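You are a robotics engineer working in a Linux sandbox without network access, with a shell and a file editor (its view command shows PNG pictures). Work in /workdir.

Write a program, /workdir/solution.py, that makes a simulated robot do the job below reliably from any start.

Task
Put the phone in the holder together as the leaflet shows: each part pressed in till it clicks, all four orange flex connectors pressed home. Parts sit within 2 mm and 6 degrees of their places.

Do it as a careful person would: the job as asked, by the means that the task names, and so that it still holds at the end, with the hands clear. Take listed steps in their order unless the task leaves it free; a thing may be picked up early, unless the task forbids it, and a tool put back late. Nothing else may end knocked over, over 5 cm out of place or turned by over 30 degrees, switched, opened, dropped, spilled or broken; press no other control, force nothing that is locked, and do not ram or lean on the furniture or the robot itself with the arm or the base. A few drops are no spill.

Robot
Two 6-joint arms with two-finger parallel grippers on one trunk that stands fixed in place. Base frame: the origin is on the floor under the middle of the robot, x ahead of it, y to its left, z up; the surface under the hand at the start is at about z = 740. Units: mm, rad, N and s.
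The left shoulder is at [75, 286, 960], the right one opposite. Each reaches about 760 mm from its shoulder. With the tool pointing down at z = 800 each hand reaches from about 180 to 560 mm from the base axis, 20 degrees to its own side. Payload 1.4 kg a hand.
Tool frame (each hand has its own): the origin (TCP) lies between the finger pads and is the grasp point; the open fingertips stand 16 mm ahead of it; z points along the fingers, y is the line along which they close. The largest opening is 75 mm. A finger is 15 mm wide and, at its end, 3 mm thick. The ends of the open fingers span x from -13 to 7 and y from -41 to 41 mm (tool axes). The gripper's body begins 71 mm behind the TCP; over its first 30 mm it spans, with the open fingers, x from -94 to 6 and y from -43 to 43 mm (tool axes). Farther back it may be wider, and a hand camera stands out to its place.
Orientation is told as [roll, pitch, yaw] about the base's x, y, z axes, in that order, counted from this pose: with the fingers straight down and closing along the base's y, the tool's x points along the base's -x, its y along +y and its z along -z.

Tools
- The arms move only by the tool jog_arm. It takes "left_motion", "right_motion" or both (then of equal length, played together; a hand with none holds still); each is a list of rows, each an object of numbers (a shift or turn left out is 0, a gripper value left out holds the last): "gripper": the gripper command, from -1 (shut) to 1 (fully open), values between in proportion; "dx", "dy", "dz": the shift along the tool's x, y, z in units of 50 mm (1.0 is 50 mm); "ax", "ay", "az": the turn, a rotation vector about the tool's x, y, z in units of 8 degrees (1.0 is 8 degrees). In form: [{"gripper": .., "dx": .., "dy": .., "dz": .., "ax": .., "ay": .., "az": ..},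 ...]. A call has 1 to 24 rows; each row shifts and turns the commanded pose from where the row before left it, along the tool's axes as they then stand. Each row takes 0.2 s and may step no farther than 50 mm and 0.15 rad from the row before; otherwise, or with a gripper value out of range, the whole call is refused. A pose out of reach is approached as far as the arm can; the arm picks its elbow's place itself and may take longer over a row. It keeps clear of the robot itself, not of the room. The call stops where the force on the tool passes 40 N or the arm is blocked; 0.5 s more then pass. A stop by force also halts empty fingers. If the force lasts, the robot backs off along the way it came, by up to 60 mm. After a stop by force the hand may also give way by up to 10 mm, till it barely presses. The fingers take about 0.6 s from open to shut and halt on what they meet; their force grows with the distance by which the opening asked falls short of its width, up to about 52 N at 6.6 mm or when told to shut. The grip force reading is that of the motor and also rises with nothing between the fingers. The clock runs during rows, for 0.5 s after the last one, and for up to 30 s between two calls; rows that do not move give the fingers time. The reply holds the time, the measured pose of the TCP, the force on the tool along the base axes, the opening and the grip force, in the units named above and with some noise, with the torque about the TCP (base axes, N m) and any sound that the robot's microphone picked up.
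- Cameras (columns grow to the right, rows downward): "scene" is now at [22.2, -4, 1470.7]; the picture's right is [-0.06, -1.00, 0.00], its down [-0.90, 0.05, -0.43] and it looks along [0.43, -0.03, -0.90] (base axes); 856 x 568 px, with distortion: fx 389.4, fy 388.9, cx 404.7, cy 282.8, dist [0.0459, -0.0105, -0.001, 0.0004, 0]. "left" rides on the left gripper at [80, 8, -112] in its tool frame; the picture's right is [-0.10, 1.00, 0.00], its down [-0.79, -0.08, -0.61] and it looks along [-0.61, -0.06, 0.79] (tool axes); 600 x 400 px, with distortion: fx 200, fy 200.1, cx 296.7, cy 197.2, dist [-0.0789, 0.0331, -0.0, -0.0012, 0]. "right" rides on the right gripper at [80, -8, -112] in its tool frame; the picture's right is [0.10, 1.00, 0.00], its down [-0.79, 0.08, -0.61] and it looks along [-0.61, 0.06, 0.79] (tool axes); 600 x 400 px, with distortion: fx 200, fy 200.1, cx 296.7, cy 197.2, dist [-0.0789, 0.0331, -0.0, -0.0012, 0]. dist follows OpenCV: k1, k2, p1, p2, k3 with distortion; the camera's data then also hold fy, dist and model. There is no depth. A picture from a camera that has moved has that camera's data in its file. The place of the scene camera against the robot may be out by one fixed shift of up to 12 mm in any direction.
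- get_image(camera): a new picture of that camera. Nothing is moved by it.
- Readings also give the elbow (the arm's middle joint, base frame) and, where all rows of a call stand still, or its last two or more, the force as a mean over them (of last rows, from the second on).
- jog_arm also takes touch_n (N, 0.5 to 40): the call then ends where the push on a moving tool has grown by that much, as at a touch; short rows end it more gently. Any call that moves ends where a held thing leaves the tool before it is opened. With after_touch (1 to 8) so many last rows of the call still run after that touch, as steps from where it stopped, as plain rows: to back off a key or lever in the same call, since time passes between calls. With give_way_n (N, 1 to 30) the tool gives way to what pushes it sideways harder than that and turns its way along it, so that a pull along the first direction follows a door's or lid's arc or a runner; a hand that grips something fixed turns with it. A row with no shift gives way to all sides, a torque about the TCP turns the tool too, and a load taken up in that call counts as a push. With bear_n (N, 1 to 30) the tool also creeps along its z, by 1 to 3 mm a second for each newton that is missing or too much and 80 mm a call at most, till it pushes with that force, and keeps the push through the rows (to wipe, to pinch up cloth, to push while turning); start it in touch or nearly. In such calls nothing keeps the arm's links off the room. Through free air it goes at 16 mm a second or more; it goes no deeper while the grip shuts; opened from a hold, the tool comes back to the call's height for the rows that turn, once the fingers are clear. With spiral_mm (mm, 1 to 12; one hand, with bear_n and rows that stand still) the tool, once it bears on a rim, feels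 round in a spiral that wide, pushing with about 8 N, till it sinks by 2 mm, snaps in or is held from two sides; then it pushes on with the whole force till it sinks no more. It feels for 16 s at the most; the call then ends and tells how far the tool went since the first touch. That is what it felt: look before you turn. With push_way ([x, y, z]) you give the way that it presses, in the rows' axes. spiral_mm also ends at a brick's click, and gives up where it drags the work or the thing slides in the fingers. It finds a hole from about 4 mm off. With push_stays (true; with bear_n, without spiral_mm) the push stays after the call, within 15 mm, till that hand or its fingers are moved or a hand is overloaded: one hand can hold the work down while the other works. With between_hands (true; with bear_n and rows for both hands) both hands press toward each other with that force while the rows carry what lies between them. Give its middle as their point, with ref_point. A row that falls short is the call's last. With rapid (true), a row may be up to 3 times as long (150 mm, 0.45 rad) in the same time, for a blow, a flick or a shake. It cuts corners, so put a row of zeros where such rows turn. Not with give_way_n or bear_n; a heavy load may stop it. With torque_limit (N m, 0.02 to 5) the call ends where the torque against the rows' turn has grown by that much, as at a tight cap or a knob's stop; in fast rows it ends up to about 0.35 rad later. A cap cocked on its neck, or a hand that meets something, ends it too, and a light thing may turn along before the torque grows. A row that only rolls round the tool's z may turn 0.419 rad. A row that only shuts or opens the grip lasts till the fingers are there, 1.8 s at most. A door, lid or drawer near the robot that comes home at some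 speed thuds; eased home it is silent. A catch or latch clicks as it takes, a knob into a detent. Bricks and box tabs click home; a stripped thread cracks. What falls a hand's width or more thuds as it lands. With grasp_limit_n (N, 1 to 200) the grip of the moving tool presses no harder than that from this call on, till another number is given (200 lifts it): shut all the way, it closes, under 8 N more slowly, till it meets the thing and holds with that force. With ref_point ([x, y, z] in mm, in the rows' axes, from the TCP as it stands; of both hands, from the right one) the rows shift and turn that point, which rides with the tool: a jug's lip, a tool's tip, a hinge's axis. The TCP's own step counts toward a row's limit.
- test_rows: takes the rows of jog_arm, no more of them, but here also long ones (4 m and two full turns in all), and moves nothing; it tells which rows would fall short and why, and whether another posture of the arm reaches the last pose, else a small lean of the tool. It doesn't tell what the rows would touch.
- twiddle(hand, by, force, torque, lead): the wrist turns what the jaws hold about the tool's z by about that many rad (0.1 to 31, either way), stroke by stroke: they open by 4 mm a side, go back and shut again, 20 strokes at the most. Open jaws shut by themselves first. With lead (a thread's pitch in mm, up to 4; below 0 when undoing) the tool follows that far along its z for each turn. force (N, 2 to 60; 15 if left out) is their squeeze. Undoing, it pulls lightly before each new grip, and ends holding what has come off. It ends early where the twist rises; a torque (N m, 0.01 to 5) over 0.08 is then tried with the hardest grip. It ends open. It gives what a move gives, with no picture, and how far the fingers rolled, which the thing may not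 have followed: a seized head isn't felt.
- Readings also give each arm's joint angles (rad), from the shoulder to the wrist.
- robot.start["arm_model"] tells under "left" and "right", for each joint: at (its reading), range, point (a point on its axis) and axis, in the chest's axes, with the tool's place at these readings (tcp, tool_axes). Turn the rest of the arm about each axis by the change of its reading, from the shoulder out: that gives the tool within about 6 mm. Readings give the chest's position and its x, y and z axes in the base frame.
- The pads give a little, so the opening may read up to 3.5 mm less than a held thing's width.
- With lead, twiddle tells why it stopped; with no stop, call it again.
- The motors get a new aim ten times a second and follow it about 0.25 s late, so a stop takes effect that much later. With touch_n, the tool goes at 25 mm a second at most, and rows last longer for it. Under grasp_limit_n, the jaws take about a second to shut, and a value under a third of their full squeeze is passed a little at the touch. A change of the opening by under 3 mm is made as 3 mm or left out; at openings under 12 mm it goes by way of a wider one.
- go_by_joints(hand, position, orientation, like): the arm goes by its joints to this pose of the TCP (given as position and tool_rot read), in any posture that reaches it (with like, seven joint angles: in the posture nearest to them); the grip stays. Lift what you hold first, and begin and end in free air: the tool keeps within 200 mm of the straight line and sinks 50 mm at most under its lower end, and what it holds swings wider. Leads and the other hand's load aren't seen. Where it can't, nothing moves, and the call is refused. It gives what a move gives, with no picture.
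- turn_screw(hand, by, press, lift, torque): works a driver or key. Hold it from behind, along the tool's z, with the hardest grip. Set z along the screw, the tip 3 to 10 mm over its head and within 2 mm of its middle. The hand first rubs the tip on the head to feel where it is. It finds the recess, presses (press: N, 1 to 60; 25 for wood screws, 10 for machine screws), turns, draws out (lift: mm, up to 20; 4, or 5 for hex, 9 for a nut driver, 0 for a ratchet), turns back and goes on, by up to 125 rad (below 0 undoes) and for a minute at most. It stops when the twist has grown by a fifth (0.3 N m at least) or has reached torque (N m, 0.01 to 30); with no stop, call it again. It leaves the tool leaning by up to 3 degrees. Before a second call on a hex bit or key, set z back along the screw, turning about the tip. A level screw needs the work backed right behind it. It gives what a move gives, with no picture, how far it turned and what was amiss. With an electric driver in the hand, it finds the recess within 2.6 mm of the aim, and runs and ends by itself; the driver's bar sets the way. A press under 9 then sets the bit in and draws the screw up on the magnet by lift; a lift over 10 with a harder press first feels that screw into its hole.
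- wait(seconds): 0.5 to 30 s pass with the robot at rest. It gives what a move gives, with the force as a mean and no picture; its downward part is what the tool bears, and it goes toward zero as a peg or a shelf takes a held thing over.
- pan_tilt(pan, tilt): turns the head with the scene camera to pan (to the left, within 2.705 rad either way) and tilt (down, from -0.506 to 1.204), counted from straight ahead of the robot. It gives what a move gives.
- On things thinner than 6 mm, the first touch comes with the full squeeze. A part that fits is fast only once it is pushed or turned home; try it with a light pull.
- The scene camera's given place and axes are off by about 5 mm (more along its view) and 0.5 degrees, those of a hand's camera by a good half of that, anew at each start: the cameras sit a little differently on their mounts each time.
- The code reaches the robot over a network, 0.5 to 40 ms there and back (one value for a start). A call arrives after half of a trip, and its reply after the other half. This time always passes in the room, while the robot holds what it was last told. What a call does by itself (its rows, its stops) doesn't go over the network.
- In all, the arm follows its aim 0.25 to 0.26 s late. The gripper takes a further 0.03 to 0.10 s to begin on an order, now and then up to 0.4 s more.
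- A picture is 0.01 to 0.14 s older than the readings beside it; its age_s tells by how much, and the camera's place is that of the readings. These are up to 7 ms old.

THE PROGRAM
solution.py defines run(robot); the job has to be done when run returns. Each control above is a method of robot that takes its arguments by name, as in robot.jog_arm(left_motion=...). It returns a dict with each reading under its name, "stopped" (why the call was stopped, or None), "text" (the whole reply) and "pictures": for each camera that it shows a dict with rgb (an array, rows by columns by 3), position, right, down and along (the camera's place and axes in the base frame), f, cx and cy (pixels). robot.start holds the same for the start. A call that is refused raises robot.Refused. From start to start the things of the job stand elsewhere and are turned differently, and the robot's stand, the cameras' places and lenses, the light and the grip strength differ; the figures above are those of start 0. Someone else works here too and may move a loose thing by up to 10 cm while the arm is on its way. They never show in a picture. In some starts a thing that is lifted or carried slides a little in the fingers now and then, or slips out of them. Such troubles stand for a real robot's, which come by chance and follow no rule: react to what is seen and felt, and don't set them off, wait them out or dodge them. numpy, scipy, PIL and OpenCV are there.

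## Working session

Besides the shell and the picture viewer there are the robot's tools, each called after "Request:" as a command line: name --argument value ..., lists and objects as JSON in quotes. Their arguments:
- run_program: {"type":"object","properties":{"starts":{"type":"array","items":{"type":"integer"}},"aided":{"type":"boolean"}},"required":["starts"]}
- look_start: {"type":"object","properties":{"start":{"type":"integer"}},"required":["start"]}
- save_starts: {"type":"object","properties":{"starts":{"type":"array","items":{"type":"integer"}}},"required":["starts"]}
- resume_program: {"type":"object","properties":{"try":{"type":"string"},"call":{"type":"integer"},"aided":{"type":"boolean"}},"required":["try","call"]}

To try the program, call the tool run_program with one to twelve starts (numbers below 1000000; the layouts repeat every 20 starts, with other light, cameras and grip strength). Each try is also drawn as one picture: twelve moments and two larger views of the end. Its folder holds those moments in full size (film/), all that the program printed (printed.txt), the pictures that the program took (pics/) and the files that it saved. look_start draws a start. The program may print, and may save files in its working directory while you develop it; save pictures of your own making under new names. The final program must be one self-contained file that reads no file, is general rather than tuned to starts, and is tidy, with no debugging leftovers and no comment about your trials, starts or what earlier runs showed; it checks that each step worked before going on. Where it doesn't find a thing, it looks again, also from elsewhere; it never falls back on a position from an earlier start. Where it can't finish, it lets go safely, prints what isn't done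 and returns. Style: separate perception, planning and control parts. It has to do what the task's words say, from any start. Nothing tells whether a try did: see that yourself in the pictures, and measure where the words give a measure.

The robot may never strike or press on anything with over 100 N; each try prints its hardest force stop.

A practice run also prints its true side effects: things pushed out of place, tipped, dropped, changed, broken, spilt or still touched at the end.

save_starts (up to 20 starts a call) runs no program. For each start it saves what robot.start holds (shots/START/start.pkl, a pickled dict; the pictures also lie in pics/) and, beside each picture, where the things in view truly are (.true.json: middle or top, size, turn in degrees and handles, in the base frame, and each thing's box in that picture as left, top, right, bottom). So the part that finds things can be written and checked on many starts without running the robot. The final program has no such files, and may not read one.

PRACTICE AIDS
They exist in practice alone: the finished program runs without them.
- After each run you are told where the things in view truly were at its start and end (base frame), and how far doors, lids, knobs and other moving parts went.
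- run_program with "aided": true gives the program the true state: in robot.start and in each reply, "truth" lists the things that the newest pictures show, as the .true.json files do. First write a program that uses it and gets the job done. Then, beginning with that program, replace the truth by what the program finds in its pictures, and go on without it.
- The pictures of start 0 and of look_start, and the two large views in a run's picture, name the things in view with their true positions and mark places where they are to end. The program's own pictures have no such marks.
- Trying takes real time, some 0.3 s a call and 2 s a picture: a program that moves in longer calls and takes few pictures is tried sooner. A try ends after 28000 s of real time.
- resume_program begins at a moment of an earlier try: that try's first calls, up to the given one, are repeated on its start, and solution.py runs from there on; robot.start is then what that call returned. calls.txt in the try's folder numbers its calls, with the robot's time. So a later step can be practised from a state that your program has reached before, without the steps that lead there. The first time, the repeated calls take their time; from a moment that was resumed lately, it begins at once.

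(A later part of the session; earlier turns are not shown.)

```bash
cd /workdir; awk '$1>=100' runs/048_start565/notes.txt | grep -v "  sw \| held \| hover " | cut -c1-170 | head -120
```

```text
100 c45 p13 grip l [0 0 0.2] 5.5 6.0 lean 0.0 yaw 3.3 n 3
116 c55 p16 put light se [-1.6 -2 0] [-0.7 -1.1 -0.1] 0.71 T[-1 -0.8 1.6] y-1 t21/0 2
138 c66 p17 press light se True [-5.6 0.6 15.5] [-19 75.1 23.4] [0.8 2.4 -4.4] l 0.01 n 3
154 c73 p18 grip l [0.1 0 -0.2] 5.5 6.0 lean -0.8 yaw -81.5 n 3
161 c75 p18 TROUBLE the left hand has come down on something
178 c85 p21 search selfie camera ['selfi'] [-92.5 199 3] False T[-0.5 0 0.3] y1 t0/0
187 c90 p23 MARKS selfie camera 0.93 ['0.94', '0.92'] T[-0.4 -0.1 0.3] y0 t0/0
199 c96 p24 grip l [0 0 0.3] 5.5 6.0 lean -0.3 yaw -97.7 n 3
218 c107 p27 put selfie c [0.1 0.5 0] [0.5 0 0] 0.70 T[1 0.2 1.5] y0 t0/0 2
232 c115 p28 press selfie c True [3.5 -1 9] [1.7 75.9 23.9] [0.4 1.7 -4.6] l 0.01 n 4
245 c122 p29 grip l [0.3 0 0.4] 5.5 6.0 lean -0.2 yaw -20.0 n 3
270 c136 p32 put earpiece [1.8 1.3 0] [2.3 0.3 5.7] 0.88 T[2.9 0.2 1.6] y6 t1/0 2
285 c143 p33 TROUBLE the fingers missed the earpiece
303 c153 p36 search earpiece ['earpi'] [20.2 76.1 16.9] False T[-0.2 -0.1 1.6] y0 t0/0
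311 c157 p38 MARKS earpiece 0.43 ['0.46', '0.40'] T[-0.5 0 1.6] y-0 t0/0
328 c165 p39 press earpiece True [2.8 -0.6 11.5] [22.5 75.6 21.7] [0.1 0.8 -2.1] l 0.00 n 2
344 c173 p40 grip l [0.1 0 -0.3] 57.4 58.0 lean 0.0 yaw -94.2 n 3
356 c180 p42 put logic bo [0.2 0.1 0] [-0.5 0 1] 0.72 T[0 -0.4 0.9] y1 t0/0 1
365 c186 p42 press logic bo True [2.7 -1 18.1] [0.2 50.8 22.8] [-1.4 -0.8 -5.5] l 0.01 n 4
380 c194 p43 grip l [-0.2 0 0.1] 15.1 16.0 lean 0.0 yaw 8.0 n 3
403 c207 p45 put tin shie [-0.7 -2.3 0] [-1.3 -2.2 -0.2] 0.94 T[-1.1 -2.8 1.9] y-0 t0/0 1
415 c218 p45 drag tin shield 11
425 c224 p46 grip l [-0.5 0 0.1] 17.2 18.0 lean 0.0 yaw -10.1 n 3
446 c236 p48 put copper s [2.3 -0.3 0] [0.2 0 -0.5] 0.94 T[1.1 -0.4 1.9] y-0 t0/0 1
452 c240 p48 press copper s True [-1.2 0.8 7.2] [0.8 57.1 23.2] [0.6 0.8 -3] l 0.01 n 2
464 c247 p49 grip l [-1.2 0 -1.7] 7.8 8.0 lean 0.0 yaw -5.2 n 3
488 c260 p52 put wide-ang [0 2.8 0] [-0.7 2.8 2.1] 0.87 T[-1 2.5 1.9] y-0 t0/0 2
514 c280 p53 drag wide-angle camera 20
527 c287 p54 grip l [-1.1 0 0.3] 10.9 12.0 lean -0.8 yaw 12.3 n 4
535 c289 p54 TROUBLE the left hand has come down on something
554 c300 p57 search main camera ['main '] [-85.4 27.4 0] True T[0.4 -0.4 -0.1] y-1 t180/0
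569 c304 p59 MARKS main camera -0.00 ['0.00', '-0.00'] T[0.6 -0.4 -0.1] y0 t180/0
583 c311 p60 grip l [-1.3 0 0] 11.7 12.0 lean -0.6 yaw -56.7 n 4
583 c311 p60 SWING main camera left [-113.9 147.4 9.5] [-118.7 181.1 7.6] 97.5 [0.1 -0.6 -0.8]
622 c330 p64 search main camera ['main '] [-115.9 171.2 3] False T[-0.1 -0.2 -0.2] y-0 t0/0
631 c335 p66 MARKS main camera 1.01 ['1.01', '1.02'] T[-0.2 -0.2 -0.2] y-0 t0/0
646 c343 p67 grip l [-0.4 0 -0.3] 11.2 12.0 lean 0.0 yaw -81.3 n 4
667 c355 p69 put main cam [0.2 -0.7 0] [-0.3 0.6 -0.3] 0.71 T[-0.1 0.1 1.8] y-0 t0/0 1
677 c361 p69 press main cam True [3.7 -1.7 7.9] [-21.9 60.8 26.1] [-1 -0.7 -3.9] l 0.01 n 2
700 c371 p72 search port board ['port ', 'brass', 'vibra', 'earph', 'louds', 'pouch', 'speak'] [-113.1 -192.7 3] False T[0.1 -0.3 0.2] y0 t0/0
738 c378 p73 grip r [-0.3 0 0.2] 25.2 26.0 lean -0.2 yaw 96.9 n 3
748 c384 p75 put port boa [0.3 0.4 0] [0 -0.5 -0.7] 0.83 T[0 -0.1 1.3] y0 t0/0 1
766 c394 p76 press port boa True [-3.6 2.9 14] [1.4 -66 21.5] [2.8 1.2 -4.4] l 0.01 n 3
782 c402 p77 grip r [-0.5 0 0.1] 8.1 9.0 lean -0.2 yaw 9.1 n 3
798 c412 p80 put brass sh [1.6 1.8 0] [1.9 2 -0.5] 0.92 T[2 2.2 1.9] y-0 t0/0 2
825 c430 p81 drag brass shield 18
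834 c433 p82 GONE vibration motor T[0 0 0.6] y0 t0/0
855 c442 p85 search vibration motor ['vibra'] [-112 -287 9.9] False T[0 0 0.6] y0 t0/0
872 c446 p86 TRUSTED vibration motor T[0 0 0.6] y0 t0/0
878 c449 p86 grip l [-0.6 0 -0.7] 8.7 9.8 lean -0.8 yaw -89.2 n 3
895 c458 p88 STOOD vibration motor [-5 0 16.9] T -6 -2 22 y81.0 t90 
931 c475 p94 search vibration motor ['vibra'] [71.7 -150.1 3] False T[-77.7 148.1 17.5] y-9 t90/0
950 c481 p96 MARKS vibration motor -0.08 ['0.70', '-0.58'] T[-73.8 148.3 17.5] y-9 t90/0
950 c481 p96 TROUBLE no way was found to grip the vibration motor and bring it to its seat
996 c499 p102 search vibration motor ['vibra'] [71 -150.2 3] False T[-77 148.2 17.5] y-9 t90/0
1016 c505 p104 MARKS vibration motor 0.45 ['0.68', '0.33'] T[-74 148.4 17.5] y-9 t90/0
1016 c505 p104 TROUBLE no way was found to grip the vibration motor and bring it to its seat
1062 c523 p110 search vibration motor ['vibra'] [70.6 -150.3 3] False T[-76.6 148.3 17.5] y-9 t90/0
1079 c529 p112 MARKS vibration motor 0.47 ['0.69', '0.36'] T[-73.9 148.3 17.5] y-9 t90/0
1079 c529 p112 TROUBLE no way was found to grip the vibration motor and bring it to its seat
1125 c547 p118 search vibration motor ['vibra'] [70.9 -150.1 3] False T[-76.9 148.1 17.5] y-9 t90/0
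1142 c553 p120 MARKS vibration motor 0.46 ['0.68', '0.34'] T[-73.8 148.1 17.5] y-9 t90/0
1142 c553 p120 TROUBLE no way was found to grip the vibration motor and bring it to its seat
1186 c571 p126 search vibration motor ['vibra'] [71.8 -150 3] False T[-77.8 148 17.5] y-9 t90/0
1202 c577 p128 MARKS vibration motor 0.34 ['0.68', '0.16'] T[-73.8 148.3 17.5] y-9 t90/0
1202 c577 p128 TROUBLE no way was found to grip the vibration motor and bring it to its seat
1246 c595 p134 search vibration motor ['vibra'] [71.7 -150 3] False T[-77.7 148 17.5] y-9 t90/0
1264 c601 p136 MARKS vibration motor 0.43 ['0.68', '0.30'] T[-73.8 148.4 17.5] y-9 t90/0
1264 c601 p136 TROUBLE no way was found to grip the vibration motor and bring it to its seat
1307 c619 p142 search vibration motor ['vibra'] [71.7 -150.1 3] False T[-77.7 148.1 17.5] y-9 t90/0
1325 c625 p144 MARKS vibration motor 0.48 ['0.68', '0.36'] T[-73.9 148.2 17.5] y-9 t90/0
1325 c625 p144 TROUBLE no way was found to grip the vibration motor and bring it to its seat
1368 c643 p150 search vibration motor ['vibra'] [71.6 -150 3] False T[-77.6 148 17.5] y-9 t90/0
1385 c649 p152 MARKS vibration motor 0.48 ['0.68', '0.36'] T[-73.7 148.8 17.5] y-9 t90/0
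1385 c649 p152 TROUBLE no way was found to grip the vibration motor and bring it to its seat
1430 c667 p158 search vibration motor ['vibra'] [70.8 -150.3 3] False T[-76.8 148.3 17.5] y-9 t90/0
1447 c673 p160 MARKS vibration motor 0.47 ['0.66', '0.37'] T[-73.9 148.2 17.5] y-9 t90/0
1447 c673 p160 TROUBLE no way was found to grip the vibration motor and bring it to its seat
1491 c691 p166 search vibration motor ['vibra'] [71.9 -150.2 3] False T[-77.9 148.2 17.5] y-9 t90/0
1508 c697 p168 MARKS vibration motor 0.47 ['0.69', '0.35'] T[-73.8 148.3 17.5] y-9 t90/0
1508 c697 p168 TROUBLE no way was found to grip the vibration motor and bring it to its seat
1556 c715 p174 search vibration motor ['vibra'] [71.5 -150.2 3] False T[-77.5 148.2 17.5] y-9 t90/0
1572 c721 p176 MARKS vibration motor 0.49 ['0.69', '0.40'] T[-73.8 149.1 17.5] y-9 t90/0
1572 c721 p176 TROUBLE no way was found to grip the vibration motor and bring it to its seat
1614 c739 p182 search vibration motor ['vibra'] [72 -150.1 3] False T[-78 148.1 17.5] y-9 t90/0
1631 c745 p184 MARKS vibration motor 0.46 ['0.63', '0.35'] T[-73.8 147.9 17.5] y-9 t90/0
1631 c745 p184 TROUBLE no way was found to grip the vibration motor and bring it to its seat
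1674 c763 p190 search vibration motor ['vibra'] [72 -150.2 3] False T[-78 148.2 17.5] y-9 t90/0
1692 c769 p192 MARKS vibration motor 0.44 ['0.64', '0.33'] T[-73.8 148.2 17.5] y-9 t90/0
1692 c769 p192 TROUBLE no way was found to grip the vibration motor and bring it to its seat
1742 c787 p198 search vibration motor ['vibra'] [71.7 -150 3] False T[-77.7 148 17.5] y-9 t90/0
1742 c787 p198 FAILED vibration motor no way was found to grip the vibration motor and bring it to its seat
1742 c787 p198 TROUBLE no way was found to grip the vibration motor and bring it to its seat
1769 c798 p199 grip r [-1 0 0.2] 11.1 12.0 lean -0.4 yaw 7.7 n 6
1773 c799 p199 >> stopped in row 17 (right hand): the force on the tool passed its limit at 42 N (the readings are from after the stop); the commanded pose is now the mea
1774 c800 p199 >> stopped in row 3 (right hand): the force on the tool passed its limit at 63 N (the readings are from after the stop); the commanded pose is now the meas
1774 c800 p199 TROUBLE the right arm stopped: stopped in row 3 (right hand): the force on the tool passed its limit at 63 N (the readings are from after the stop); the co
1778 c802 p199 >> stopped in row 3 (right hand): the force on the tool passed its limit at 48 N (the readings are from after the stop); the commanded pose is now the meas
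1779 c803 p199 >> stopped in row 3 (right hand): the force on the tool passed its limit at 59 N (the readings are from after the stop); the commanded pose is now the meas
1781 c804 p199 >> stopped in row 3 (right hand): the force on the tool passed its limit at 60 N (the readings are from after the stop); the commanded pose is now the meas
1782 c805 p199 >> stopped in row 3 (right hand): the force on the tool passed its limit at 61 N (the readings are from after the stop); the commanded pose is now the meas
1783 c806 p199 >> stopped in row 3 (right hand): the force on the tool passed its limit at 62 N (the readings are from after the stop); the commanded pose is now the meas
1785 c807 p199 >> stopped in row 3 (right hand): the force on the tool passed its limit at 48 N (the readings are from after the stop); the commanded pose is now the meas
1786 c808 p199 >> stopped in row 3 (right hand): the force on the tool passed its limit at 59 N (the readings are from after the stop); the commanded pose is now the meas
1786 c808 p199 TROUBLE the right arm stopped: stopped in row 3 (right hand): the force on the tool passed its limit at 59 N (the readings are from after the stop); the co
1789 c810 p199 >> stopped in row 3 (right hand): the force on the tool passed its limit at 46 N (the readings are from after the stop); the commanded pose is now the meas
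1790 c811 p199 >> stopped in row 3 (right hand): the force on the tool passed its limit at 47 N (the readings are from after the stop); the commanded pose is now the meas
1791 c812 p199 >> stopped in row 3 (right hand): the force on the tool passed its limit at 51 N (the readings are from after the stop); the commanded pose is now the meas
1792 c813 p199 >> stopped in row 3 (right hand): the force on the tool passed its limit at 60 N (the readings are from after the stop); the commanded pose is now the meas
1793 c814 p199 >> stopped in row 3 (right hand): the force on the tool passed its limit at 48 N (the readings are from after the stop); the commanded pose is now the meas
1794 c815 p199 >> stopped in row 3 (right hand): the force on the tool passed its limit at 47 N (the readings are from after the stop); the commanded pose is now the meas
1795 c816 p199 >> stopped in row 3 (right hand): the force on the tool passed its limit at 60 N (the readings are from after the stop); the commanded pose is now the meas
1795 c816 p199 TROUBLE the right arm stopped: stopped in row 3 (right hand): the force on the tool passed its limit at 60 N (the readings are from after the stop); the co
1798 c818 p199 >> stopped in row 3 (right hand): the force on the tool passed its limit at 47 N (the readings are from after the stop); the commanded pose is now the meas
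1799 c819 p199 >> stopped in row 3 (right hand): the force on the tool passed its limit at 47 N (the readings are from after the stop); the commanded pose is now the meas
1800 c820 p199 >> stopped in row 3 (right hand): the force on the tool passed its limit at 47 N (the readings are from after the stop); the commanded pose is now the meas
1802 c821 p199 >> stopped in row 3 (right hand): the force on the tool passed its limit at 47 N (the readings are from after the stop); the commanded pose is now the meas
1802 c822 p199 >> stopped in row 3 (right hand): the force on the tool passed its limit at 47 N (the readings are from after the stop); the commanded pose is now the meas
1804 c823 p199 >> stopped in row 3 (right hand): the force on the tool passed its limit at 47 N (the readings are from after the stop); the commanded pose is now the meas
1805 c824 p199 >> stopped in row 3 (right hand): the force on the tool passed its limit at 55 N (the readings are from after the stop); the commanded pose is now the meas
```

```bash
cd /workdir && wc -l src/* && cat mk.sh && cat src/d_arm.py
```

```text
    12 src/a_head.py
   130 src/a_model.py
    42 src/a_place.py
   270 src/b_render.py
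   132 src/c_align.py
   342 src/d_arm.py
   218 src/e_world.py
   397 src/f_find.py
   345 src/g_plan.py
   440 src/h_job.py
  2328 total
#!/bin/bash
cd /workdir; for f in src/a_head.py src/a_model.py src/a_place.py src/[b-z]_*.py "$@"; do cat $f; echo; echo; done > solution.py; python -m py_compile solution.py
# ---------------------------------------------------------------------------
# Control: one arm
# ---------------------------------------------------------------------------

TOOL_DOWN = np.diag([-1.0, 1.0, -1.0])
TIP, NEAR_EDGE, FAR_EDGE = 16.0, 7.0, -4.5      # the fingers' end face in tool axes: its z, and its ends in x
UP = np.array([0.0, 0.0, 1.0])
MOVING_JOINTS, ELBOW = [0, 1, 3, 4, 5, 6], 2
FRICTION = np.array([3.3, 3.3, 0.8, 7.5, 8.0, 6.5]) / 1000     # how far each joint trails its command
STIFFNESS = np.array([230, 470, 280, 12, 10.5, 10])            # N m for each radian that a joint is held back
RUN_UP = np.array([9, 12, 8, -22, 20, 20]) / 1000              # a last stretch that takes up all play
RUN_UP_LENGTH = 7.5
LEAST_BEND = 0.6    # with a straighter elbow, friction reads as a great force
BLOCKED = 13.0      # an upward force that is more than friction shows
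ASTRAY = 4.0        # a hand that keeps missing its goal by this much is held back by something
ABOVE_ALL = 36.0    # no part of the work reaches this height
GRIP_FORCE, PIVOT_FORCE = 15.0, 3.0     # a firm grip, and one in which a part can pivot


class Trouble(Exception):
    """A step did not go as planned."""


def tool_pose(tip, yaw=0.0, lean=0.0):
    """The tool with the middle of its fingertips at tip, turned by yaw, leaning ahead by lean."""
    axes = rotation((0, 0, yaw)) @ rotation((0, -lean, 0)) @ TOOL_DOWN
    return pose(np.asarray(tip, float) - TIP * axes[:, 2], axes)


def tip_of(tool):
    return apply(tool, (0, 0, TIP))


def shifted(transform, shift):
    return pose(shift) @ transform


def raised(transform, height):
    return shifted(transform, height * UP)


class Kinematics:
    """The arm's chain of joints, as the robot describes it, in the base frame."""

    def __init__(self, model, chest):
        self.zero = np.array(model["at"], float)[MOVING_JOINTS]
        self.limits = np.array(model["range"], float)[MOVING_JOINTS].T
        self.points = apply(chest, model["point"])[MOVING_JOINTS]
        self.axes = np.array([unit(chest[:3, :3] @ model["axis"][k]) for k in MOVING_JOINTS])
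        u, _, v = np.linalg.svd(np.array(model["tool_axes"], float).T)
        self.tool = chest @ pose(model["tcp"], u @ v)

    def forward(self, joints):
        """The tool's pose and its Jacobian."""
        turn, shift, axes, points = np.eye(3), np.zeros(3), np.empty((6, 3)), np.empty((6, 3))
        for k, angle in enumerate(joints - self.zero):
            axes[k], points[k] = turn @ self.axes[k], turn @ self.points[k] + shift
            turn = turn @ rotation(self.axes[k] * angle)
            shift = points[k] - turn @ self.points[k]
        tool = pose(shift, turn) @ self.tool
        return tool, np.vstack([np.cross(axes, tool[:3, 3] - points).T, axes.T])

    def solve(self, goal, joints, forward=None):
        """Joint angles near the given ones that reach goal, and by how much they miss it."""
        before = math.inf
        for _ in range(40):
            tool, jacobian = (forward or self.forward)(joints)
            miss = twist_between(tool, goal) * LEVER
            distance = np.linalg.norm(miss)
            if distance < 0.005 or abs(before - distance) < 0.01 * distance:
                break
            before, jacobian = distance, jacobian * LEVER[:, None]
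            step = np.linalg.solve(jacobian.T @ jacobian + 9 * np.eye(6), jacobian.T @ miss)
            joints = np.clip(joints + step / max(1.0, np.abs(step).max() / 0.5), *self.limits)
        return joints, distance


class Calibration:
    """Where the tool truly is in the workplace at given joint readings; learnt from each look.

    A Kalman filter over the joints' play, offsets, sag and scale, the pose of the arm's
    foot, and a shift of the tool.
    """

    SPREAD = np.r_[[0.003] * 6, [0.04] * 6, [0.04] * 6, [0.015] * 6, [25] * 3, [0.02] * 3, [1.5] * 3]
    MIDDLE = np.array([0.4, 0.7, 1.7, 0.7, 1.57, 0.4])

    def __init__(self, kinematics, workplace):
        self.kinematics, self.to_workplace = kinematics, inverse(workplace)
        self.state, self.covariance = np.zeros(len(self.SPREAD)), np.diag(self.SPREAD ** 2)
        self.last_joints = self.MIDDLE

    def _terms(self, joints):
        """For each joint, the factors of its play, offset, sag and scale."""
        tool, jacobian = self.kinematics.forward(joints)
        to_weight = tool[:3, :3] @ (-30, 0, -130)
        load = (jacobian[2] + jacobian[3] * to_weight[1] - jacobian[4] * to_weight[0]) / 300
        return np.array([np.exp(-np.abs(joints - self.last_joints) / 0.15), np.ones(6), load, joints - self.MIDDLE])

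    def forward(self, joints):
        """The tool's true pose and its Jacobian, in the workplace frame."""
        errors = (self._terms(joints) * self.state[:24].reshape(4, 6)).sum(0)
        tool, jacobian = self.kinematics.forward(joints + errors)
        foot = pose(self.state[24:27], rotation(self.state[27:30])) @ self.to_workplace
        return foot @ tool @ pose(self.state[30:]), (foot[:3, :3] @ jacobian.reshape(2, 3, 6)).reshape(6, 6)

    def expect(self, joints, mount):
        """The camera's expected pose, the covariance of that, and its slope by the state."""
        kept = np.r_[self._terms(joints)[0], np.ones(27)]
        self.state, self.last_joints = self.state * kept, joints
        self.covariance = self.covariance * np.outer(kept, kept) + np.diag((1 - kept ** 2) * self.SPREAD ** 2)
        self.covariance[:6, :6] += np.eye(6) * 0.001 ** 2
        tool, jacobian = self.forward(joints)
        camera = tool @ mount
        by_joint = jacobian_at(jacobian, camera[:3, 3] - tool[:3, 3])
        by_foot = jacobian_at(np.eye(6), camera[:3, 3] - self.state[24:27])
        by_tool = np.vstack([tool[:3, :3], np.zeros((3, 3))])
        slope = np.hstack([by_joint * factors for factors in self._terms(joints)] + [by_foot, by_tool])
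        return camera, slope @ self.covariance @ slope.T, slope

    def learn(self, slope, surprise, noise):
        gain = self.covariance @ slope.T @ np.linalg.inv(slope @ self.covariance @ slope.T + noise)
        self.state = self.state + gain @ surprise
        self.covariance = self.covariance - gain @ slope @ self.covariance
        self.covariance = (self.covariance + self.covariance.T) / 2


def jacobian_at(jacobian, offset):
    """The Jacobian of a point that rides at this offset from the one it was given for."""
    return np.vstack([jacobian[:3] + np.cross(jacobian[3:].T, offset).T, jacobian[3:]])


def gripper_row(opening):
    return {"gripper": float(np.clip(opening / 37.5 - 1, -1, 1))}


class Arm:
    """Moves one arm by true poses in the workplace frame."""

    def __init__(self, robot, side, sounds):
        self.robot, self.sounds = robot, sounds
        self.side, self.sign = side, 1 if side == "left" else -1
        start = robot.start
        chest = pose(start["chest position"], np.array(start["chest axes"], float).T)
        self.kinematics = Kinematics(start["arm_model"][side], chest)
        self.calibration = Calibration(self.kinematics, pose((0, 0, TABLE)))
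        self.take_reading(start)
        self.command = self.joints
        self.sag = np.zeros(6)      # how far the joints hang behind their command, friction aside
        self.mount = self.given_mount = inverse(self.read_pose) @ camera_of(start["pictures"][side])
        self.blur = 0.8
        self.way_out, self.due = [], []

    def take_reading(self, reply):
        axes = Rotation.from_euler("xyz", reply[self.side + "_tool_rot"]).as_matrix() @ TOOL_DOWN
        self.read_pose = pose(reply[self.side + "_position"], axes)
        guess = np.array(reply[self.side + "_joint angles"], float)[MOVING_JOINTS]
        self.joints = self.kinematics.solve(self.read_pose, guess)[0]
        self.opening = float(reply[self.side + "_gripper_width"])
        self.force = np.array(reply[self.side + "_force"], float)

    @property
    def latched(self):
        """Whether the part at hand was heard to click home, and not to pop out again."""
        return bool(self.sounds) and self.sounds[-1] != "pop"

    @property
    def tool(self):
        return self.calibration.forward(self.joints)[0]

    def levers(self, joints):
        """How the fingertips move with each joint."""
        tool, jacobian = self.calibration.forward(joints)
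        return jacobian_at(jacobian, TIP * tool[:3, 2])[:3]

    def joints_for(self, goal, near=None):
        return self.kinematics.solve(goal, self.joints if near is None else near, self.calibration.forward)

    def joints_in_passing(self, goal, near):
        """Joint angles that put the fingertips where goal has them; the hand leans rather than stretch the arm."""
        joints = self.joints_for(goal, near)[0].copy()
        if joints[ELBOW] < LEAST_BEND:
            joints[ELBOW], free = LEAST_BEND, [0, 1, 3]
            for _ in range(6):
                miss = tip_of(goal) - tip_of(self.calibration.forward(joints)[0])
                joints[free] += np.linalg.solve(self.levers(joints)[:, free], miss).clip(-0.2, 0.2)
        return joints

    def joints_along(self, goals, stride):
        """Joint angles, a row apart: the way out if one is due, then through these poses.

        The fingertips go straight; the hand turns as it would if each joint moved evenly.
        """
        path, self.due = [self.joints] + self.due, []
        for goal in goals:
            first = path[-1]
            start = self.calibration.forward(first)[0]
            twist = twist_between(start, goal)
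            last = self.joints_in_passing(goal, first if np.linalg.norm(twist * LEVER) < 60 else Calibration.MIDDLE)
            count = max(1, math.ceil(max(np.linalg.norm(twist[:3]) / stride, np.abs(last - first).max() / 0.16)))
            for share in np.arange(1, count) / count:
                joints = first + share * (last - first)
                tool, tip = self.calibration.forward(joints)[0], tip_of(start) + share * (tip_of(goal) - tip_of(start))
                path.append(self.joints_in_passing(shifted(tool, tip - tip_of(tool)), joints))
            path.append(last)
        return path[1:]

    def rows_through(self, path):
        """Rows that take the commanded pose through these joint angles in turn."""
        rows, here = [], self.kinematics.forward(self.command)[0]
        for joints in path:
            start, there = here, self.kinematics.forward(joints)[0]
            twist = twist_between(start, there)
            count = max(1, math.ceil(max(np.linalg.norm(twist[:3]) / 49, np.linalg.norm(twist[3:]) / 0.148)))
            for k in range(count):
                before, here = here, nudged(start, twist * (k + 1) / count)
                step = inverse(before) @ here
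                values = np.r_[step[:3, 3] / 50, np.degrees(rotation_vector(step[:3, :3])) / 8]
                rows.append(dict(zip(("dx", "dy", "dz", "ax", "ay", "az"), map(float, values))))
        return rows

    def play(self, rows, **options):
        for first in range(0, len(rows), 24):
            reply = self.robot.jog_arm(**{self.side + "_motion": rows[first:first + 24]}, **options)
            self.take_reading(reply)
            self.sounds += re.findall("snap|click|pop", str(reply.get("heard")))
            if reply["stopped"]:
                self.command = self.joints
                raise Trouble(f"the {self.side} arm stopped: {reply['stopped']}")
            if "out of reach" in reply["text"]:
                self.resume()
                raise Trouble(f"the {self.side} arm fell short")

    def resume(self):
        """Go on from where the hand is, whatever it was last told."""
        self.command = self.joints + self.sag

    def run(self, path, rest=1, opening=None):
        """Lead the joints through these angles; a new opening is made once the hand is up."""
        led = [joints + self.sag for joints in path]
        rows = self.rows_through(led) + [{}] * rest
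        if opening is not None:
            heights = [tip_of(self.calibration.forward(joints)[0])[2] for joints in [self.joints] + path]
            up = int(np.argmax(np.array(heights) >= min(max(heights) - 1, ABOVE_ALL)))
            first = min(len(self.rows_through(led[:up])) + (up > 0), len(rows) - 1)
            rows[first] = {**rows[first], **gripper_row(opening)}
        self.play(rows)
        self.command = led[-1]

    def with_friction(self, path):
        """The path with each joint led by its friction, the way that it is then moving."""
        led, before, lead = [], self.joints, np.zeros(6)
        for joints in path:
            lead = np.clip(lead + 5 * (joints - before), -FRICTION, FRICTION)
            led.append(joints + lead)
            before = joints
        return led

    def move(self, *goals, stride=40.0, **options):
        """Go straight through poses."""
        self.run(self.with_friction(self.joints_along(goals, stride)), **options)

    def approach(self, goal, via=(), tolerance=math.inf, stride=40.0, **options):
        """Come down on goal through free air, all joints ending in the same direction each time.

        The sag is learnt from each attempt, and each is judged a little more leniently than the
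        one before; a click ends them.  After a long swing the joints' play lies anywhere, so
        that attempt does not count.  Returns the fingertips' error.
        """
        *path, last = self.joints_along([*via, raised(goal, RUN_UP_LENGTH)], stride)
        joints, miss = self.joints_for(goal, last)
        if miss > 0.5:
            raise Trouble(f"the {self.side} arm cannot reach {tip_of(goal).round()}")
        levers = self.levers(joints)
        run_up = RUN_UP + np.linalg.pinv(levers) @ (-RUN_UP_LENGTH * UP - levers @ RUN_UP)
        lead, path = FRICTION * np.sign(RUN_UP), self.with_friction(path)
        self.way_out, sag, misses = [joints - run_up * share for share in (0.3, 1)], self.sag, 0
        heard, swung = len(self.sounds), abs(joints[0] - self.joints[0]) > 0.08
        for attempt in range(24):
            self.run(path + [joints + lead - run_up * share for share in (1, 1, 2 / 3, 1 / 3, 0)], **options)
            error = tip_of(self.tool) - tip_of(goal)
            if self.latched and len(self.sounds) > heard:
                return error
            if self.force[2] > BLOCKED and error[2] > 0.5:
                self.sag = sag
                raise Trouble(f"the {self.side} hand has come down on something")
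            if self.force[2] < BLOCKED:
                trust = 0.9 if np.linalg.norm(error) > (3 if attempt else 2) else 0.35 if attempt > 1 else 0.5
                self.sag = self.sag + (joints - self.joints) * trust
            else:
                self.sag = self.sag - 0.25 * run_up
            near = np.linalg.norm(error * (1, 1, 0.5 if error[2] > 0 else 0.8)) < tolerance * (1 + 0.09 * attempt)
            if near and (attempt or not swung):
                return error
            misses += np.linalg.norm(error) > ASTRAY
            if misses > 3:
                break
            path = self.with_friction(self.way_out)
        self.sag = sag
        self.resume()
        raise Trouble(f"the {self.side} hand does not get to {tip_of(goal).round()}")

    def leave(self):
        """Begin the next motion by going back the way that the last approach came."""
        self.due = self.way_out

    def push_on(self, depth):
        """Carry the command straight down, whatever the fingers meet."""
        here = self.kinematics.forward(self.command)[0]
        self.run([self.kinematics.solve(raised(here, -step), self.command)[0] - self.sag
                  for step in np.linspace(0, depth, math.ceil(depth / 2.5) + 1)[1:]], rest=0)

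    def touch_down(self, gap):
        """Go down till the fingertips rest lightly on what lies about gap below them."""
        for step in (gap + 1.5, 1.5, 1.5, 1.5):
            before = tip_of(self.tool)[2]
            self.push_on(step)
            if self.force[2] > 8 or before - tip_of(self.tool)[2] < step - 1.2:
                return

    def bear(self, *forces):
        """Push on what the fingertips rest on with each of these forces in turn."""
        give = self.levers(self.joints) / 1000 / STIFFNESS
        self.run([self.joints + force @ give for force in forces], rest=0)

    def grip(self, opening, force=GRIP_FORCE):
        self.play([gripper_row(opening)], grasp_limit_n=force)

    def grip_lightly(self, width, opening):
        """Grip a part so that it can pivot; start over where the jaws stall or bite too hard."""
        for attempt in range(4):
            if attempt:
                self.grip(opening)
            self.grip(0, PIVOT_FORCE)
            if -0.7 < self.opening - width < 0.3 or self.opening < width - 2.5:
                return

    def holds(self, width):
        return abs(self.opening - width) < 2.5

    def holds_flat(self, thickness):
        return max(0.3, thickness - 1.3) < self.opening < thickness + 0.8
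```

```bash
cd /workdir && cat src/h_job.py | head -520
```

```text
# ---------------------------------------------------------------------------
# Control: the job
# ---------------------------------------------------------------------------

HOVER, CARRY = 14.0, 44.0       # the fingertips' height over what is looked at, and when crossing over
DRAG_FORCE = 10.0
PLAY, FLEX = 1.0, 0.35          # how far the readings move while the fingertips stay: at once, and per newton
PRESS_FORCES = (12, 19, 25, 29, 31, 33)
SWAYS = [(1, 0), (-1, 0), (0, 1), (0, -1), (0, 0)]


class Job:
    def __init__(self, robot):
        self.robot, self.world, self.sounds = robot, World(), []
        self.arms = [Arm(robot, side, self.sounds) for side in ("left", "right")]
        self.active = self.arms[0]

    # -- getting about --------------------------------------------------------

    def park(self, arm):
        """Take a hand up and back to its own side."""
        rest = arm.calibration.to_workplace @ tool_pose((240, 340 * arm.sign, TABLE + 190))
        arm.move(raised(arm.tool, max(0.0, 80 - tip_of(arm.tool)[2])), rest, rest=0)

    def use(self, arm):
        if self.active is not arm:
            self.park(self.active)
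        self.active = arm

    def go(self, arm, goal, **options):
        """Approach a pose from wherever the hand is, crossing over at carrying height."""
        self.use(arm)
        here, via = arm.tool, []
        twist = twist_between(here, goal)
        if np.linalg.norm(twist[:2]) > 12 or np.linalg.norm(twist[3:]) > 0.25:
            start, end = (raised(p, max(0.0, CARRY - tip_of(p)[2])) for p in (here, raised(goal, RUN_UP_LENGTH)))
            via = [start, start, end, end]
            if tip_of(start)[2] > CARRY + 40:
                via.insert(-2, raised(end, 40))
        return arm.approach(goal, via, **options)

    def look(self, arm, held=(), view=None):
        """Take a picture with a hand's camera and find where that camera is."""
        view = view or snapshot(arm)
        locate_camera(arm, self.world, view, held)
        even_out(view, self.world.bodies())
        return view

    def look_at(self, spot, close=False, loose=()):
        """Look at a spot; loose lists point sets round what cannot tell where the camera is."""
        arm, tool = viewpoint(self.arms, np.asarray(spot, float), self.active, close)
        self.go(arm, tool, opening=75)
        return self.look(arm, [apply(inverse(arm.tool), points) for points in loose])

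    # -- getting to know the place and the hands ---------------------------------

    def get_bearings(self):
        for arm in self.arms:
            self.park(arm)
        for pan, tilt in ((None, None), (0.0, 1.1), (0.4, 1.0), (-0.4, 1.0), (0.0, 0.85)):
            if pan is not None:
                self.robot.pan_tilt(pan=pan, tilt=tilt)
            workplace = find_workplace(self.world, self.robot.get_image(camera="scene")["pictures"]["scene"])
            if workplace is not None:
                break
        else:
            raise Trouble("the holder and the mats are not to be seen")
        for arm in self.arms:
            arm.calibration = Calibration(arm.kinematics, workplace)
        for arm in self.arms[::-1]:
            self.calibrate(arm)

    def calibrate(self, arm):
        """Find a hand's camera on the hand, the hand in the workplace, and its fingertips' height."""
        self.use(arm)
        arm.move(nearest_reachable(arm, [(-70 - 20 * k, (60 + 25 * k) * arm.sign) for k in range(5)], 120),
                 rest=2, opening=75)
        view = snapshot(arm)
        fit_mount(arm, [view], [])
        self.look(arm, view=view)
        bare = [(x, y * arm.sign) for x, y in ((-100, 85), (-125, 95), (-88, 100))]
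        arm.approach(nearest_reachable(arm, [(-135, 75 * arm.sign)], 55))
        views = [self.look(arm)]
        arm.grip(16)
        arm.play([{}])
        views.append(self.look(arm))
        fit_mount(arm, views, self.world.bodies())
        arm.grip(0)
        touch = raised(nearest_reachable(arm, bare, -5), 5)
        arm.approach(raised(touch, 20))
        self.look(arm)
        arm.approach(raised(touch, 3))
        arm.push_on(8)
        self.look(arm)
        height = apply(arm.tool, [(NEAR_EDGE, 0, TIP), (FAR_EDGE, 0, TIP)])[:, 2].min()
        sight = (0, 0, TIP) - arm.mount[:3, 3]
        remount(arm, shifted(arm.mount, -sight * height / sight[2]))
        arm.leave()

    # -- finding parts ---------------------------------------------------------------

    def search(self, part):
        """Look for a part: where it was lost, on its own mat, round the holder, on the other mat."""
        side = math.copysign(1, part.post[1, 3])
        rounds = [([(x, 225 * side) for x in (-80, -20, 40)], mat_region(side)),
                  ([(-110, 0), (-15, 45), (-15, -45), (45, 0)], (-185, 100, -125, 125)),
                  ([(x, -225 * side) for x in (-80, -20, 40)], mat_region(-side)),
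                  ([(x, y * side) for x in (-130, 30) for y in (160, 300)], mat_region(side))]
        if part.last_seen is not None:
            x, y = part.last_seen
            near = (max(x - 70, -185), min(x + 70, 100), y - 70, y + 70)
            rounds.insert(0, ([(x, y), (x - 35, y + 25), (x - 35, y - 25)], near))
        unknown = []
        for number, (spots, region) in enumerate(rounds):
            views = [self.look_at((*spot, 0)) for spot in spots]
            survey(self.world, part, views, region)
            if part.pose is not None:
                part.side_in_doubt = part.may_have_tumbled
                return
            unknown += [(score / (1 + number), at) for score, at in unknown_things(self.world, views, region)]
        part.misses.clear()
        for _ in range(3 if unknown and part.may_have_tumbled else 0):
            _, spot = max(unknown, key=lambda thing: thing[0] / 4 ** part.pinches_near(thing[1]))
            try:
                if self.topple(part, spot):
                    return
            except Trouble:
                self.back_off()

    def topple(self, part, spot):
        """Pinch at a spot where a part may stand on edge; returns whether it was caught, and laid down."""
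        part.pinches.append(spot)
        arm, tool = plan_pinch(self.arms, spot, Relief(self.world.bodies()), self.active)
        self.go(arm, raised(tool, HOVER), opening=PINCH_OPENING)
        self.look(arm)
        arm.approach(tool, tolerance=1.3)
        arm.grip(0)
        arm.leave()
        caught = arm.opening > 0.5
        if caught:
            self.lay_down(arm, part)
        return caught

    def check_side(self, part):
        """Look closely at a part that may have tumbled, to see which side is up."""
        part.side_in_doubt = False
        views = [self.look_at(part.pose[:3, 3] + (0, y, 0), close=True) for y in (-12, 12)]
        part.pose = fit_part(self.world, part, part.pose, views)
        part.upside_down = marks_shown(self.world, part, views) < MARKED - 0.05 * part.sweeps

    # -- moving parts ------------------------------------------------------------------

    def transfer(self, part):
        """Take a part to its seat, or to a place from which it can be gripped better."""
        try:
            plan, relief = self.hover_over(part)
            start, hold = part.pose, self.pick_up(plan.arm, part, plan.grasp, lightly=bool(plan.sweep))
        except Trouble:
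            if part.pose is not None:
                part.lose(None if len(part.misses) == 2 else part.pose[:2, 3])
            raise
        arm, width = plan.arm, plan.grasp.width
        part.lose(start[:2, 3])
        try:
            if plan.sweep:
                self.turn_over(arm, part, hold, plan.sweep)
            else:
                self.put_down(arm, part, hold, width, plan.target, relief)
        except Trouble:
            part.lose(tip_of(arm.tool))
            if arm.holds(width):
                self.put_down(arm, part, hold, width, start, relief)
            elif arm.holds_flat(part.thickness):
                self.lay_down(arm, part)
            raise

    def hover_over(self, part):
        """Plan a transfer, and see from just over the part that the plan still holds."""
        for _ in range(4):
            plan, relief = plan_transfer(self.world, self.arms, part, self.active)
            arm, grasp, planned = plan.arm, plan.grasp, part.pose
            self.go(arm, raised(planned @ inverse(grasp.hold), HOVER), opening=max(grasp.opening, 26))
            view = self.look(arm)
            confirm(self.world, part, view)
            keep_track(self.world, view, part)
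            if part.pose is None:
                raise Trouble(f"the {part.name} is no longer where it was")
            relief = Relief(self.world.bodies(part))
            fingers = apply(part.pose @ inverse(grasp.hold), finger_points(grasp.width, grasp.opening))
            if (np.linalg.norm(twist_between(planned, part.pose) * (1, 1, 1, 20, 20, 20)) < 4
                    and relief.rise_needed(fingers) < 0.7):
                break
        return plan, relief

    def pick_up(self, arm, part, grasp, lightly):
        """Grip a part; returns its pose in the tool frame."""
        tool = part.pose @ inverse(grasp.hold)
        part.grips.append(tool)
        part.misses.append(tool)
        error = arm.approach(raised(tool, 1.5), tolerance=1.3, opening=grasp.opening)
        arm.push_on(max(0.5, 1.9 + error[2]))
        hold = pose((inverse(arm.tool) @ part.pose)[:3, 3] * (1, 0, 1), grasp.hold[:3, :3])
        if lightly:
            arm.grip_lightly(grasp.width, grasp.opening)
        else:
            arm.grip(0)
        arm.leave()
        if arm.holds(grasp.width):
            part.misses.clear()
            part.was_held = True
            return hold
        if arm.holds_flat(part.thickness) and not at_frame_wall(tip_of(arm.tool)):
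            self.lay_down(arm, part)
        else:
            arm.grip(grasp.opening)
        raise Trouble(f"the fingers missed the {part.name}")

    def lay_down(self, arm, part):
        """Let a part that has rolled on edge between the fingers tip over in a free place."""
        tool = plan_lay_down(self.world, arm, part)
        part.lose(tip_of(tool))
        part.misses.clear()
        self.go(arm, tool, stride=20)
        arm.grip(30)

    def turn_over(self, arm, part, hold, sweep):
        """Sweep the lightly held part over a post along these poses of the tool, and let it go."""
        part.sweeps += 1
        self.go(arm, raised(sweep[0], HOVER + 4), stride=20)
        self.look(arm, held=[apply(hold, part.box * 1.05)])
        arm.approach(sweep[0], tolerance=1.0)
        arm.move(*sweep[1:], stride=4, rest=3)
        arm.grip(arm.opening + 12)
        part.upside_down = False
        part.lose(tip_of(sweep[-1]))
        self.back_off()

    def put_down(self, arm, part, hold, width, target, relief):
        """Carry the held part to target, let it go, and see where it has come to lie."""
        release = release_pose(target, hold, width, relief)[0]
        self.go(arm, raised(release, 6), stride=30)
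        view = self.look(arm, held=[apply(hold, part.box * 1.05)])
        hold = in_hand(self.world, part, arm.tool, hold, view)
        release = release_pose(target, hold, width, relief)[0]
        arm.approach(release, tolerance=0.65)
        if not arm.holds(width):
            raise Trouble(f"the {part.name} slipped out")
        let_go = arm.tool @ hold
        arm.grip(release_opening(release, width, relief))
        arm.leave()
        arm.approach(raised(release, HOVER))
        if width < 26:
            arm.grip(30)
        self.observe(arm, part, pose((*let_go[:2, 3], target[2, 3]), target[:3, :3]))

    def observe(self, arm, part, *expected):
        """See where a part lies that the hand has just left; its place is unknown if it is not there."""
        part.pose = expected[0]
        view = self.look(arm)
        part.pose, part.views = best_fit(self.world, part, expected, view), [view]
        if part.pose[2, 3] > PLATE and rides_on_stop(frame_shifts(self.world, view)) and self.seat_frame():
            return part.lose(expected[0][:2, 3])
        doubtful = evidence(self.world, part, part.pose, [view])[1] < CONVINCING
        if doubtful or part.over_seat and off_seat(part) > 0.6 and part.size[:2].max() < 16:
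            part.views.append(self.look_at(part.pose[:3, 3], close=True))
            part.pose = fit_part(self.world, part, part.pose, part.views)
        if max(evidence(self.world, part, part.pose, [view])[1] for view in part.views) < PRESENT:
            part.lose(expected[0][:2, 3])

    def seat_frame(self):
        """Push the phone's frame back wherever it rides on a stop of the holder; returns whether it did."""
        pushes = np.zeros(len(BY_STOPS))
        for _ in range(12):
            shifts = frame_shifts(self.world, self.look_at((0, 0, FLOOR), loose=[frame_rim(4.0)]))
            if not rides_on_stop(shifts):
                return pushes.any()
            stop = np.argmax((shifts * (UP + 2 * OUTWARD)).sum(1) - 1.5 * pushes)
            pushes[stop] += 1
            arm, start, end = plan_push(self.arms, stop, shifts[stop], Relief([self.world.fixed]), self.active)
            try:
                self.use(arm)
                arm.grip(0)
                self.go(arm, start, tolerance=1.2)
                arm.move(end, stride=4)
                arm.move(start, stride=8)
            except Trouble:
                self.back_off()
        raise Trouble("the phone's frame does not lie in its holder")

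    # -- pressing ------------------------------------------------------------------------

    def press(self, arm, gap, sway=0.0):
        """Press down ever harder till something clicks; at last a share of the force goes to all sides."""
        arm.touch_down(gap)
        for force in PRESS_FORCES:
            if not arm.latched and arm.force[2] < PRESS_FORCES[-1] - 3:
                arm.bear(-force * UP)
        if sway and not arm.latched:
            arm.bear(*[24 * np.array([sway * x, sway * y, -1]) for x, y in SWAYS for _ in range(2)])
        arm.leave()

    def put_fingers_over(self, part):
        """Bring a shut hand to just over the middle of a part; returns the arm and its pose in touch."""
        top = apply(part.pose, (0, 0, part.size[2] if part.flank > 1.5 else part.flank + 1.2))
        arm, tool = plan_press(self.arms, top, Relief(self.world.bodies(part)), self.active,
                               lean_cost=6.0 if part.small else 3.5, failed=part.presses)
        self.use(arm)
        arm.grip(0)
        if arm.opening > 3:
            arm.grip(75)
            part.lose(tip_of(arm.tool))
            raise Trouble(f"the {part.name} was left hanging in the fingers")
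        if np.linalg.norm(twist_between(arm.tool, tool) * (1, 1, 0, 100, 100, 100)) > 35:
            self.go(arm, raised(tool, HOVER))
            self.look(arm)
        error = self.go(arm, raised(tool, 2), tolerance=0.8 if part.small else 1.3)
        return arm, tool, 2 + error[2]

    def lift_off(self, arm, tool, part, *expected):
        """Take the fingers off a part and, unless it has clicked home, see where it lies."""
        arm.approach(raised(tool, HOVER))
        if not arm.latched:
            arm.grip(40)
            self.observe(arm, part, *expected)

    def press_home(self, part):
        arm, tool, gap = self.put_fingers_over(part)
        part.presses.append(tool)
        self.press(arm, gap, 0.2)
        self.lift_off(arm, tool, part, part.pose)
        part.side_in_doubt = part.may_have_tumbled and len(part.presses) % 3 == 0 and not self.sounds

    def drag(self, part):
        """Slide a part towards its seat under the shut fingers."""
        way = (part.seat - part.pose)[:3, 3] * (1, 1, 0)
        arm, tool, gap = self.put_fingers_over(part)
        arm.touch_down(gap)
        arm.bear(-DRAG_FORCE * UP)
        start = tip_of(arm.tool)
        for pull in np.arange(0.1, 1.0, 0.04) * DRAG_FORCE:
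            arm.bear(pull * unit(way) - DRAG_FORCE * UP)
            moved = (tip_of(arm.tool) - start) @ unit(way) - PLAY - pull * FLEX
            if moved > np.linalg.norm(way) or arm.force[2] < 0 or arm.latched:
                break
        arm.bear(-DRAG_FORCE * UP)
        arm.move(raised(arm.tool, RUN_UP_LENGTH))
        self.lift_off(arm, tool, part, *[shifted(part.pose, share * way) for share in (1, 0.5, 0)])

    def fit_in(self, part):
        """Bring a part to its seat and press it home, starting over from wherever it gets to."""
        failure, transfers, presses, drags, vain = None, 0, 0, 0, 0
        self.sounds.clear()
        for _ in range(40):
            if vain > 3:
                raise Trouble(f"the {part.name} is not to be found")
            try:
                if part.pose is None:
                    self.search(part)
                    vain += part.pose is None
                elif part.side_in_doubt:
                    self.check_side(part)
                elif part.upside_down:
                    self.transfer(part)
                elif presses < (1 if self.sounds else 3) and off_seat(part) < 1 + 0.2 * max(0, transfers - 2):
                    presses += 1
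                    self.press_home(part)
                elif drags + (part.flank > 1.5 and turn_off_seat(part) > 1) < transfers and can_be_dragged(part):
                    drags, presses = drags + 1, 0
                    self.drag(part)
                else:
                    transfers, presses = transfers + 1, 0
                    self.transfer(part)
            except Trouble as trouble:
                failure = trouble
                self.back_off()
            if self.active.latched:
                part.settle_in()
                return
        raise failure or Trouble(f"the {part.name} does not click home")

    def back_off(self):
        """Let go of whatever is held and lift the hand."""
        arm = self.active
        with contextlib.suppress(Trouble):
            if arm.opening > 1:
                arm.grip(arm.opening + 4)
        for _ in range(6):
            with contextlib.suppress(Trouble):
                arm.move(raised(arm.tool, max(3.0, CARRY - tip_of(arm.tool)[2])), stride=10)
                arm.resume()
                if tip_of(arm.tool)[2] > CARRY - 6:
                    return

    def plug_in(self, flap):
        """Sweep an open connector down from behind with the shut fingers, and press it home."""
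        self.sounds.clear()
        for _ in range(4):
            along, relief = flap.hinge[:3, 1], Relief([self.world.fixed])
            arm, tool = plan_press(self.arms, apply(flap.hinge, (0, PLUG_AT, 0)), relief, self.active, (0.0,))
            behind = shifted(tool, 5 * UP - along * (PLUG_AT + 12))
            try:
                self.use(arm)
                arm.grip(0)
                self.go(arm, raised(behind, HOVER))
                self.look(arm)
                arm.approach(behind, tolerance=1.3)
                arm.move(shifted(tool, 5 * UP + along * 4.5), stride=6)
                arm.approach(raised(tool, 3), tolerance=1.1)
                self.press(arm, 4.0)
                arm.approach(raised(tool, HOVER))
                arm.grip(40)
                flap.angle = flap_angle(self.world, flap, self.look(arm))
            except Trouble:
                self.back_off()
            if flap.angle < 0.4:
                flap.angle, flap.done = 0.0, True
                return
        raise Trouble(f"the {flap.name} does not stay down")

    def assemble(self):
        self.get_bearings()
        for name in ORDER:
            if name in self.world.parts:
                self.fit_in(self.world.parts[name])
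            else:
                self.plug_in(self.world.connectors[name])
        self.seat_frame()


def run(robot):
    job = Job(robot)
    try:
        job.assemble()
    except (Trouble, robot.Refused) as trouble:
        things = {**job.world.parts, **job.world.connectors}
        left = [name for name in ORDER if not things[name].done] or ["seating the frame"]
        print(f"Stopped: {trouble}. Not done: {', '.join(left)}.")
    with contextlib.suppress(Trouble, robot.Refused):
        job.back_off()
        job.park(job.active)
```

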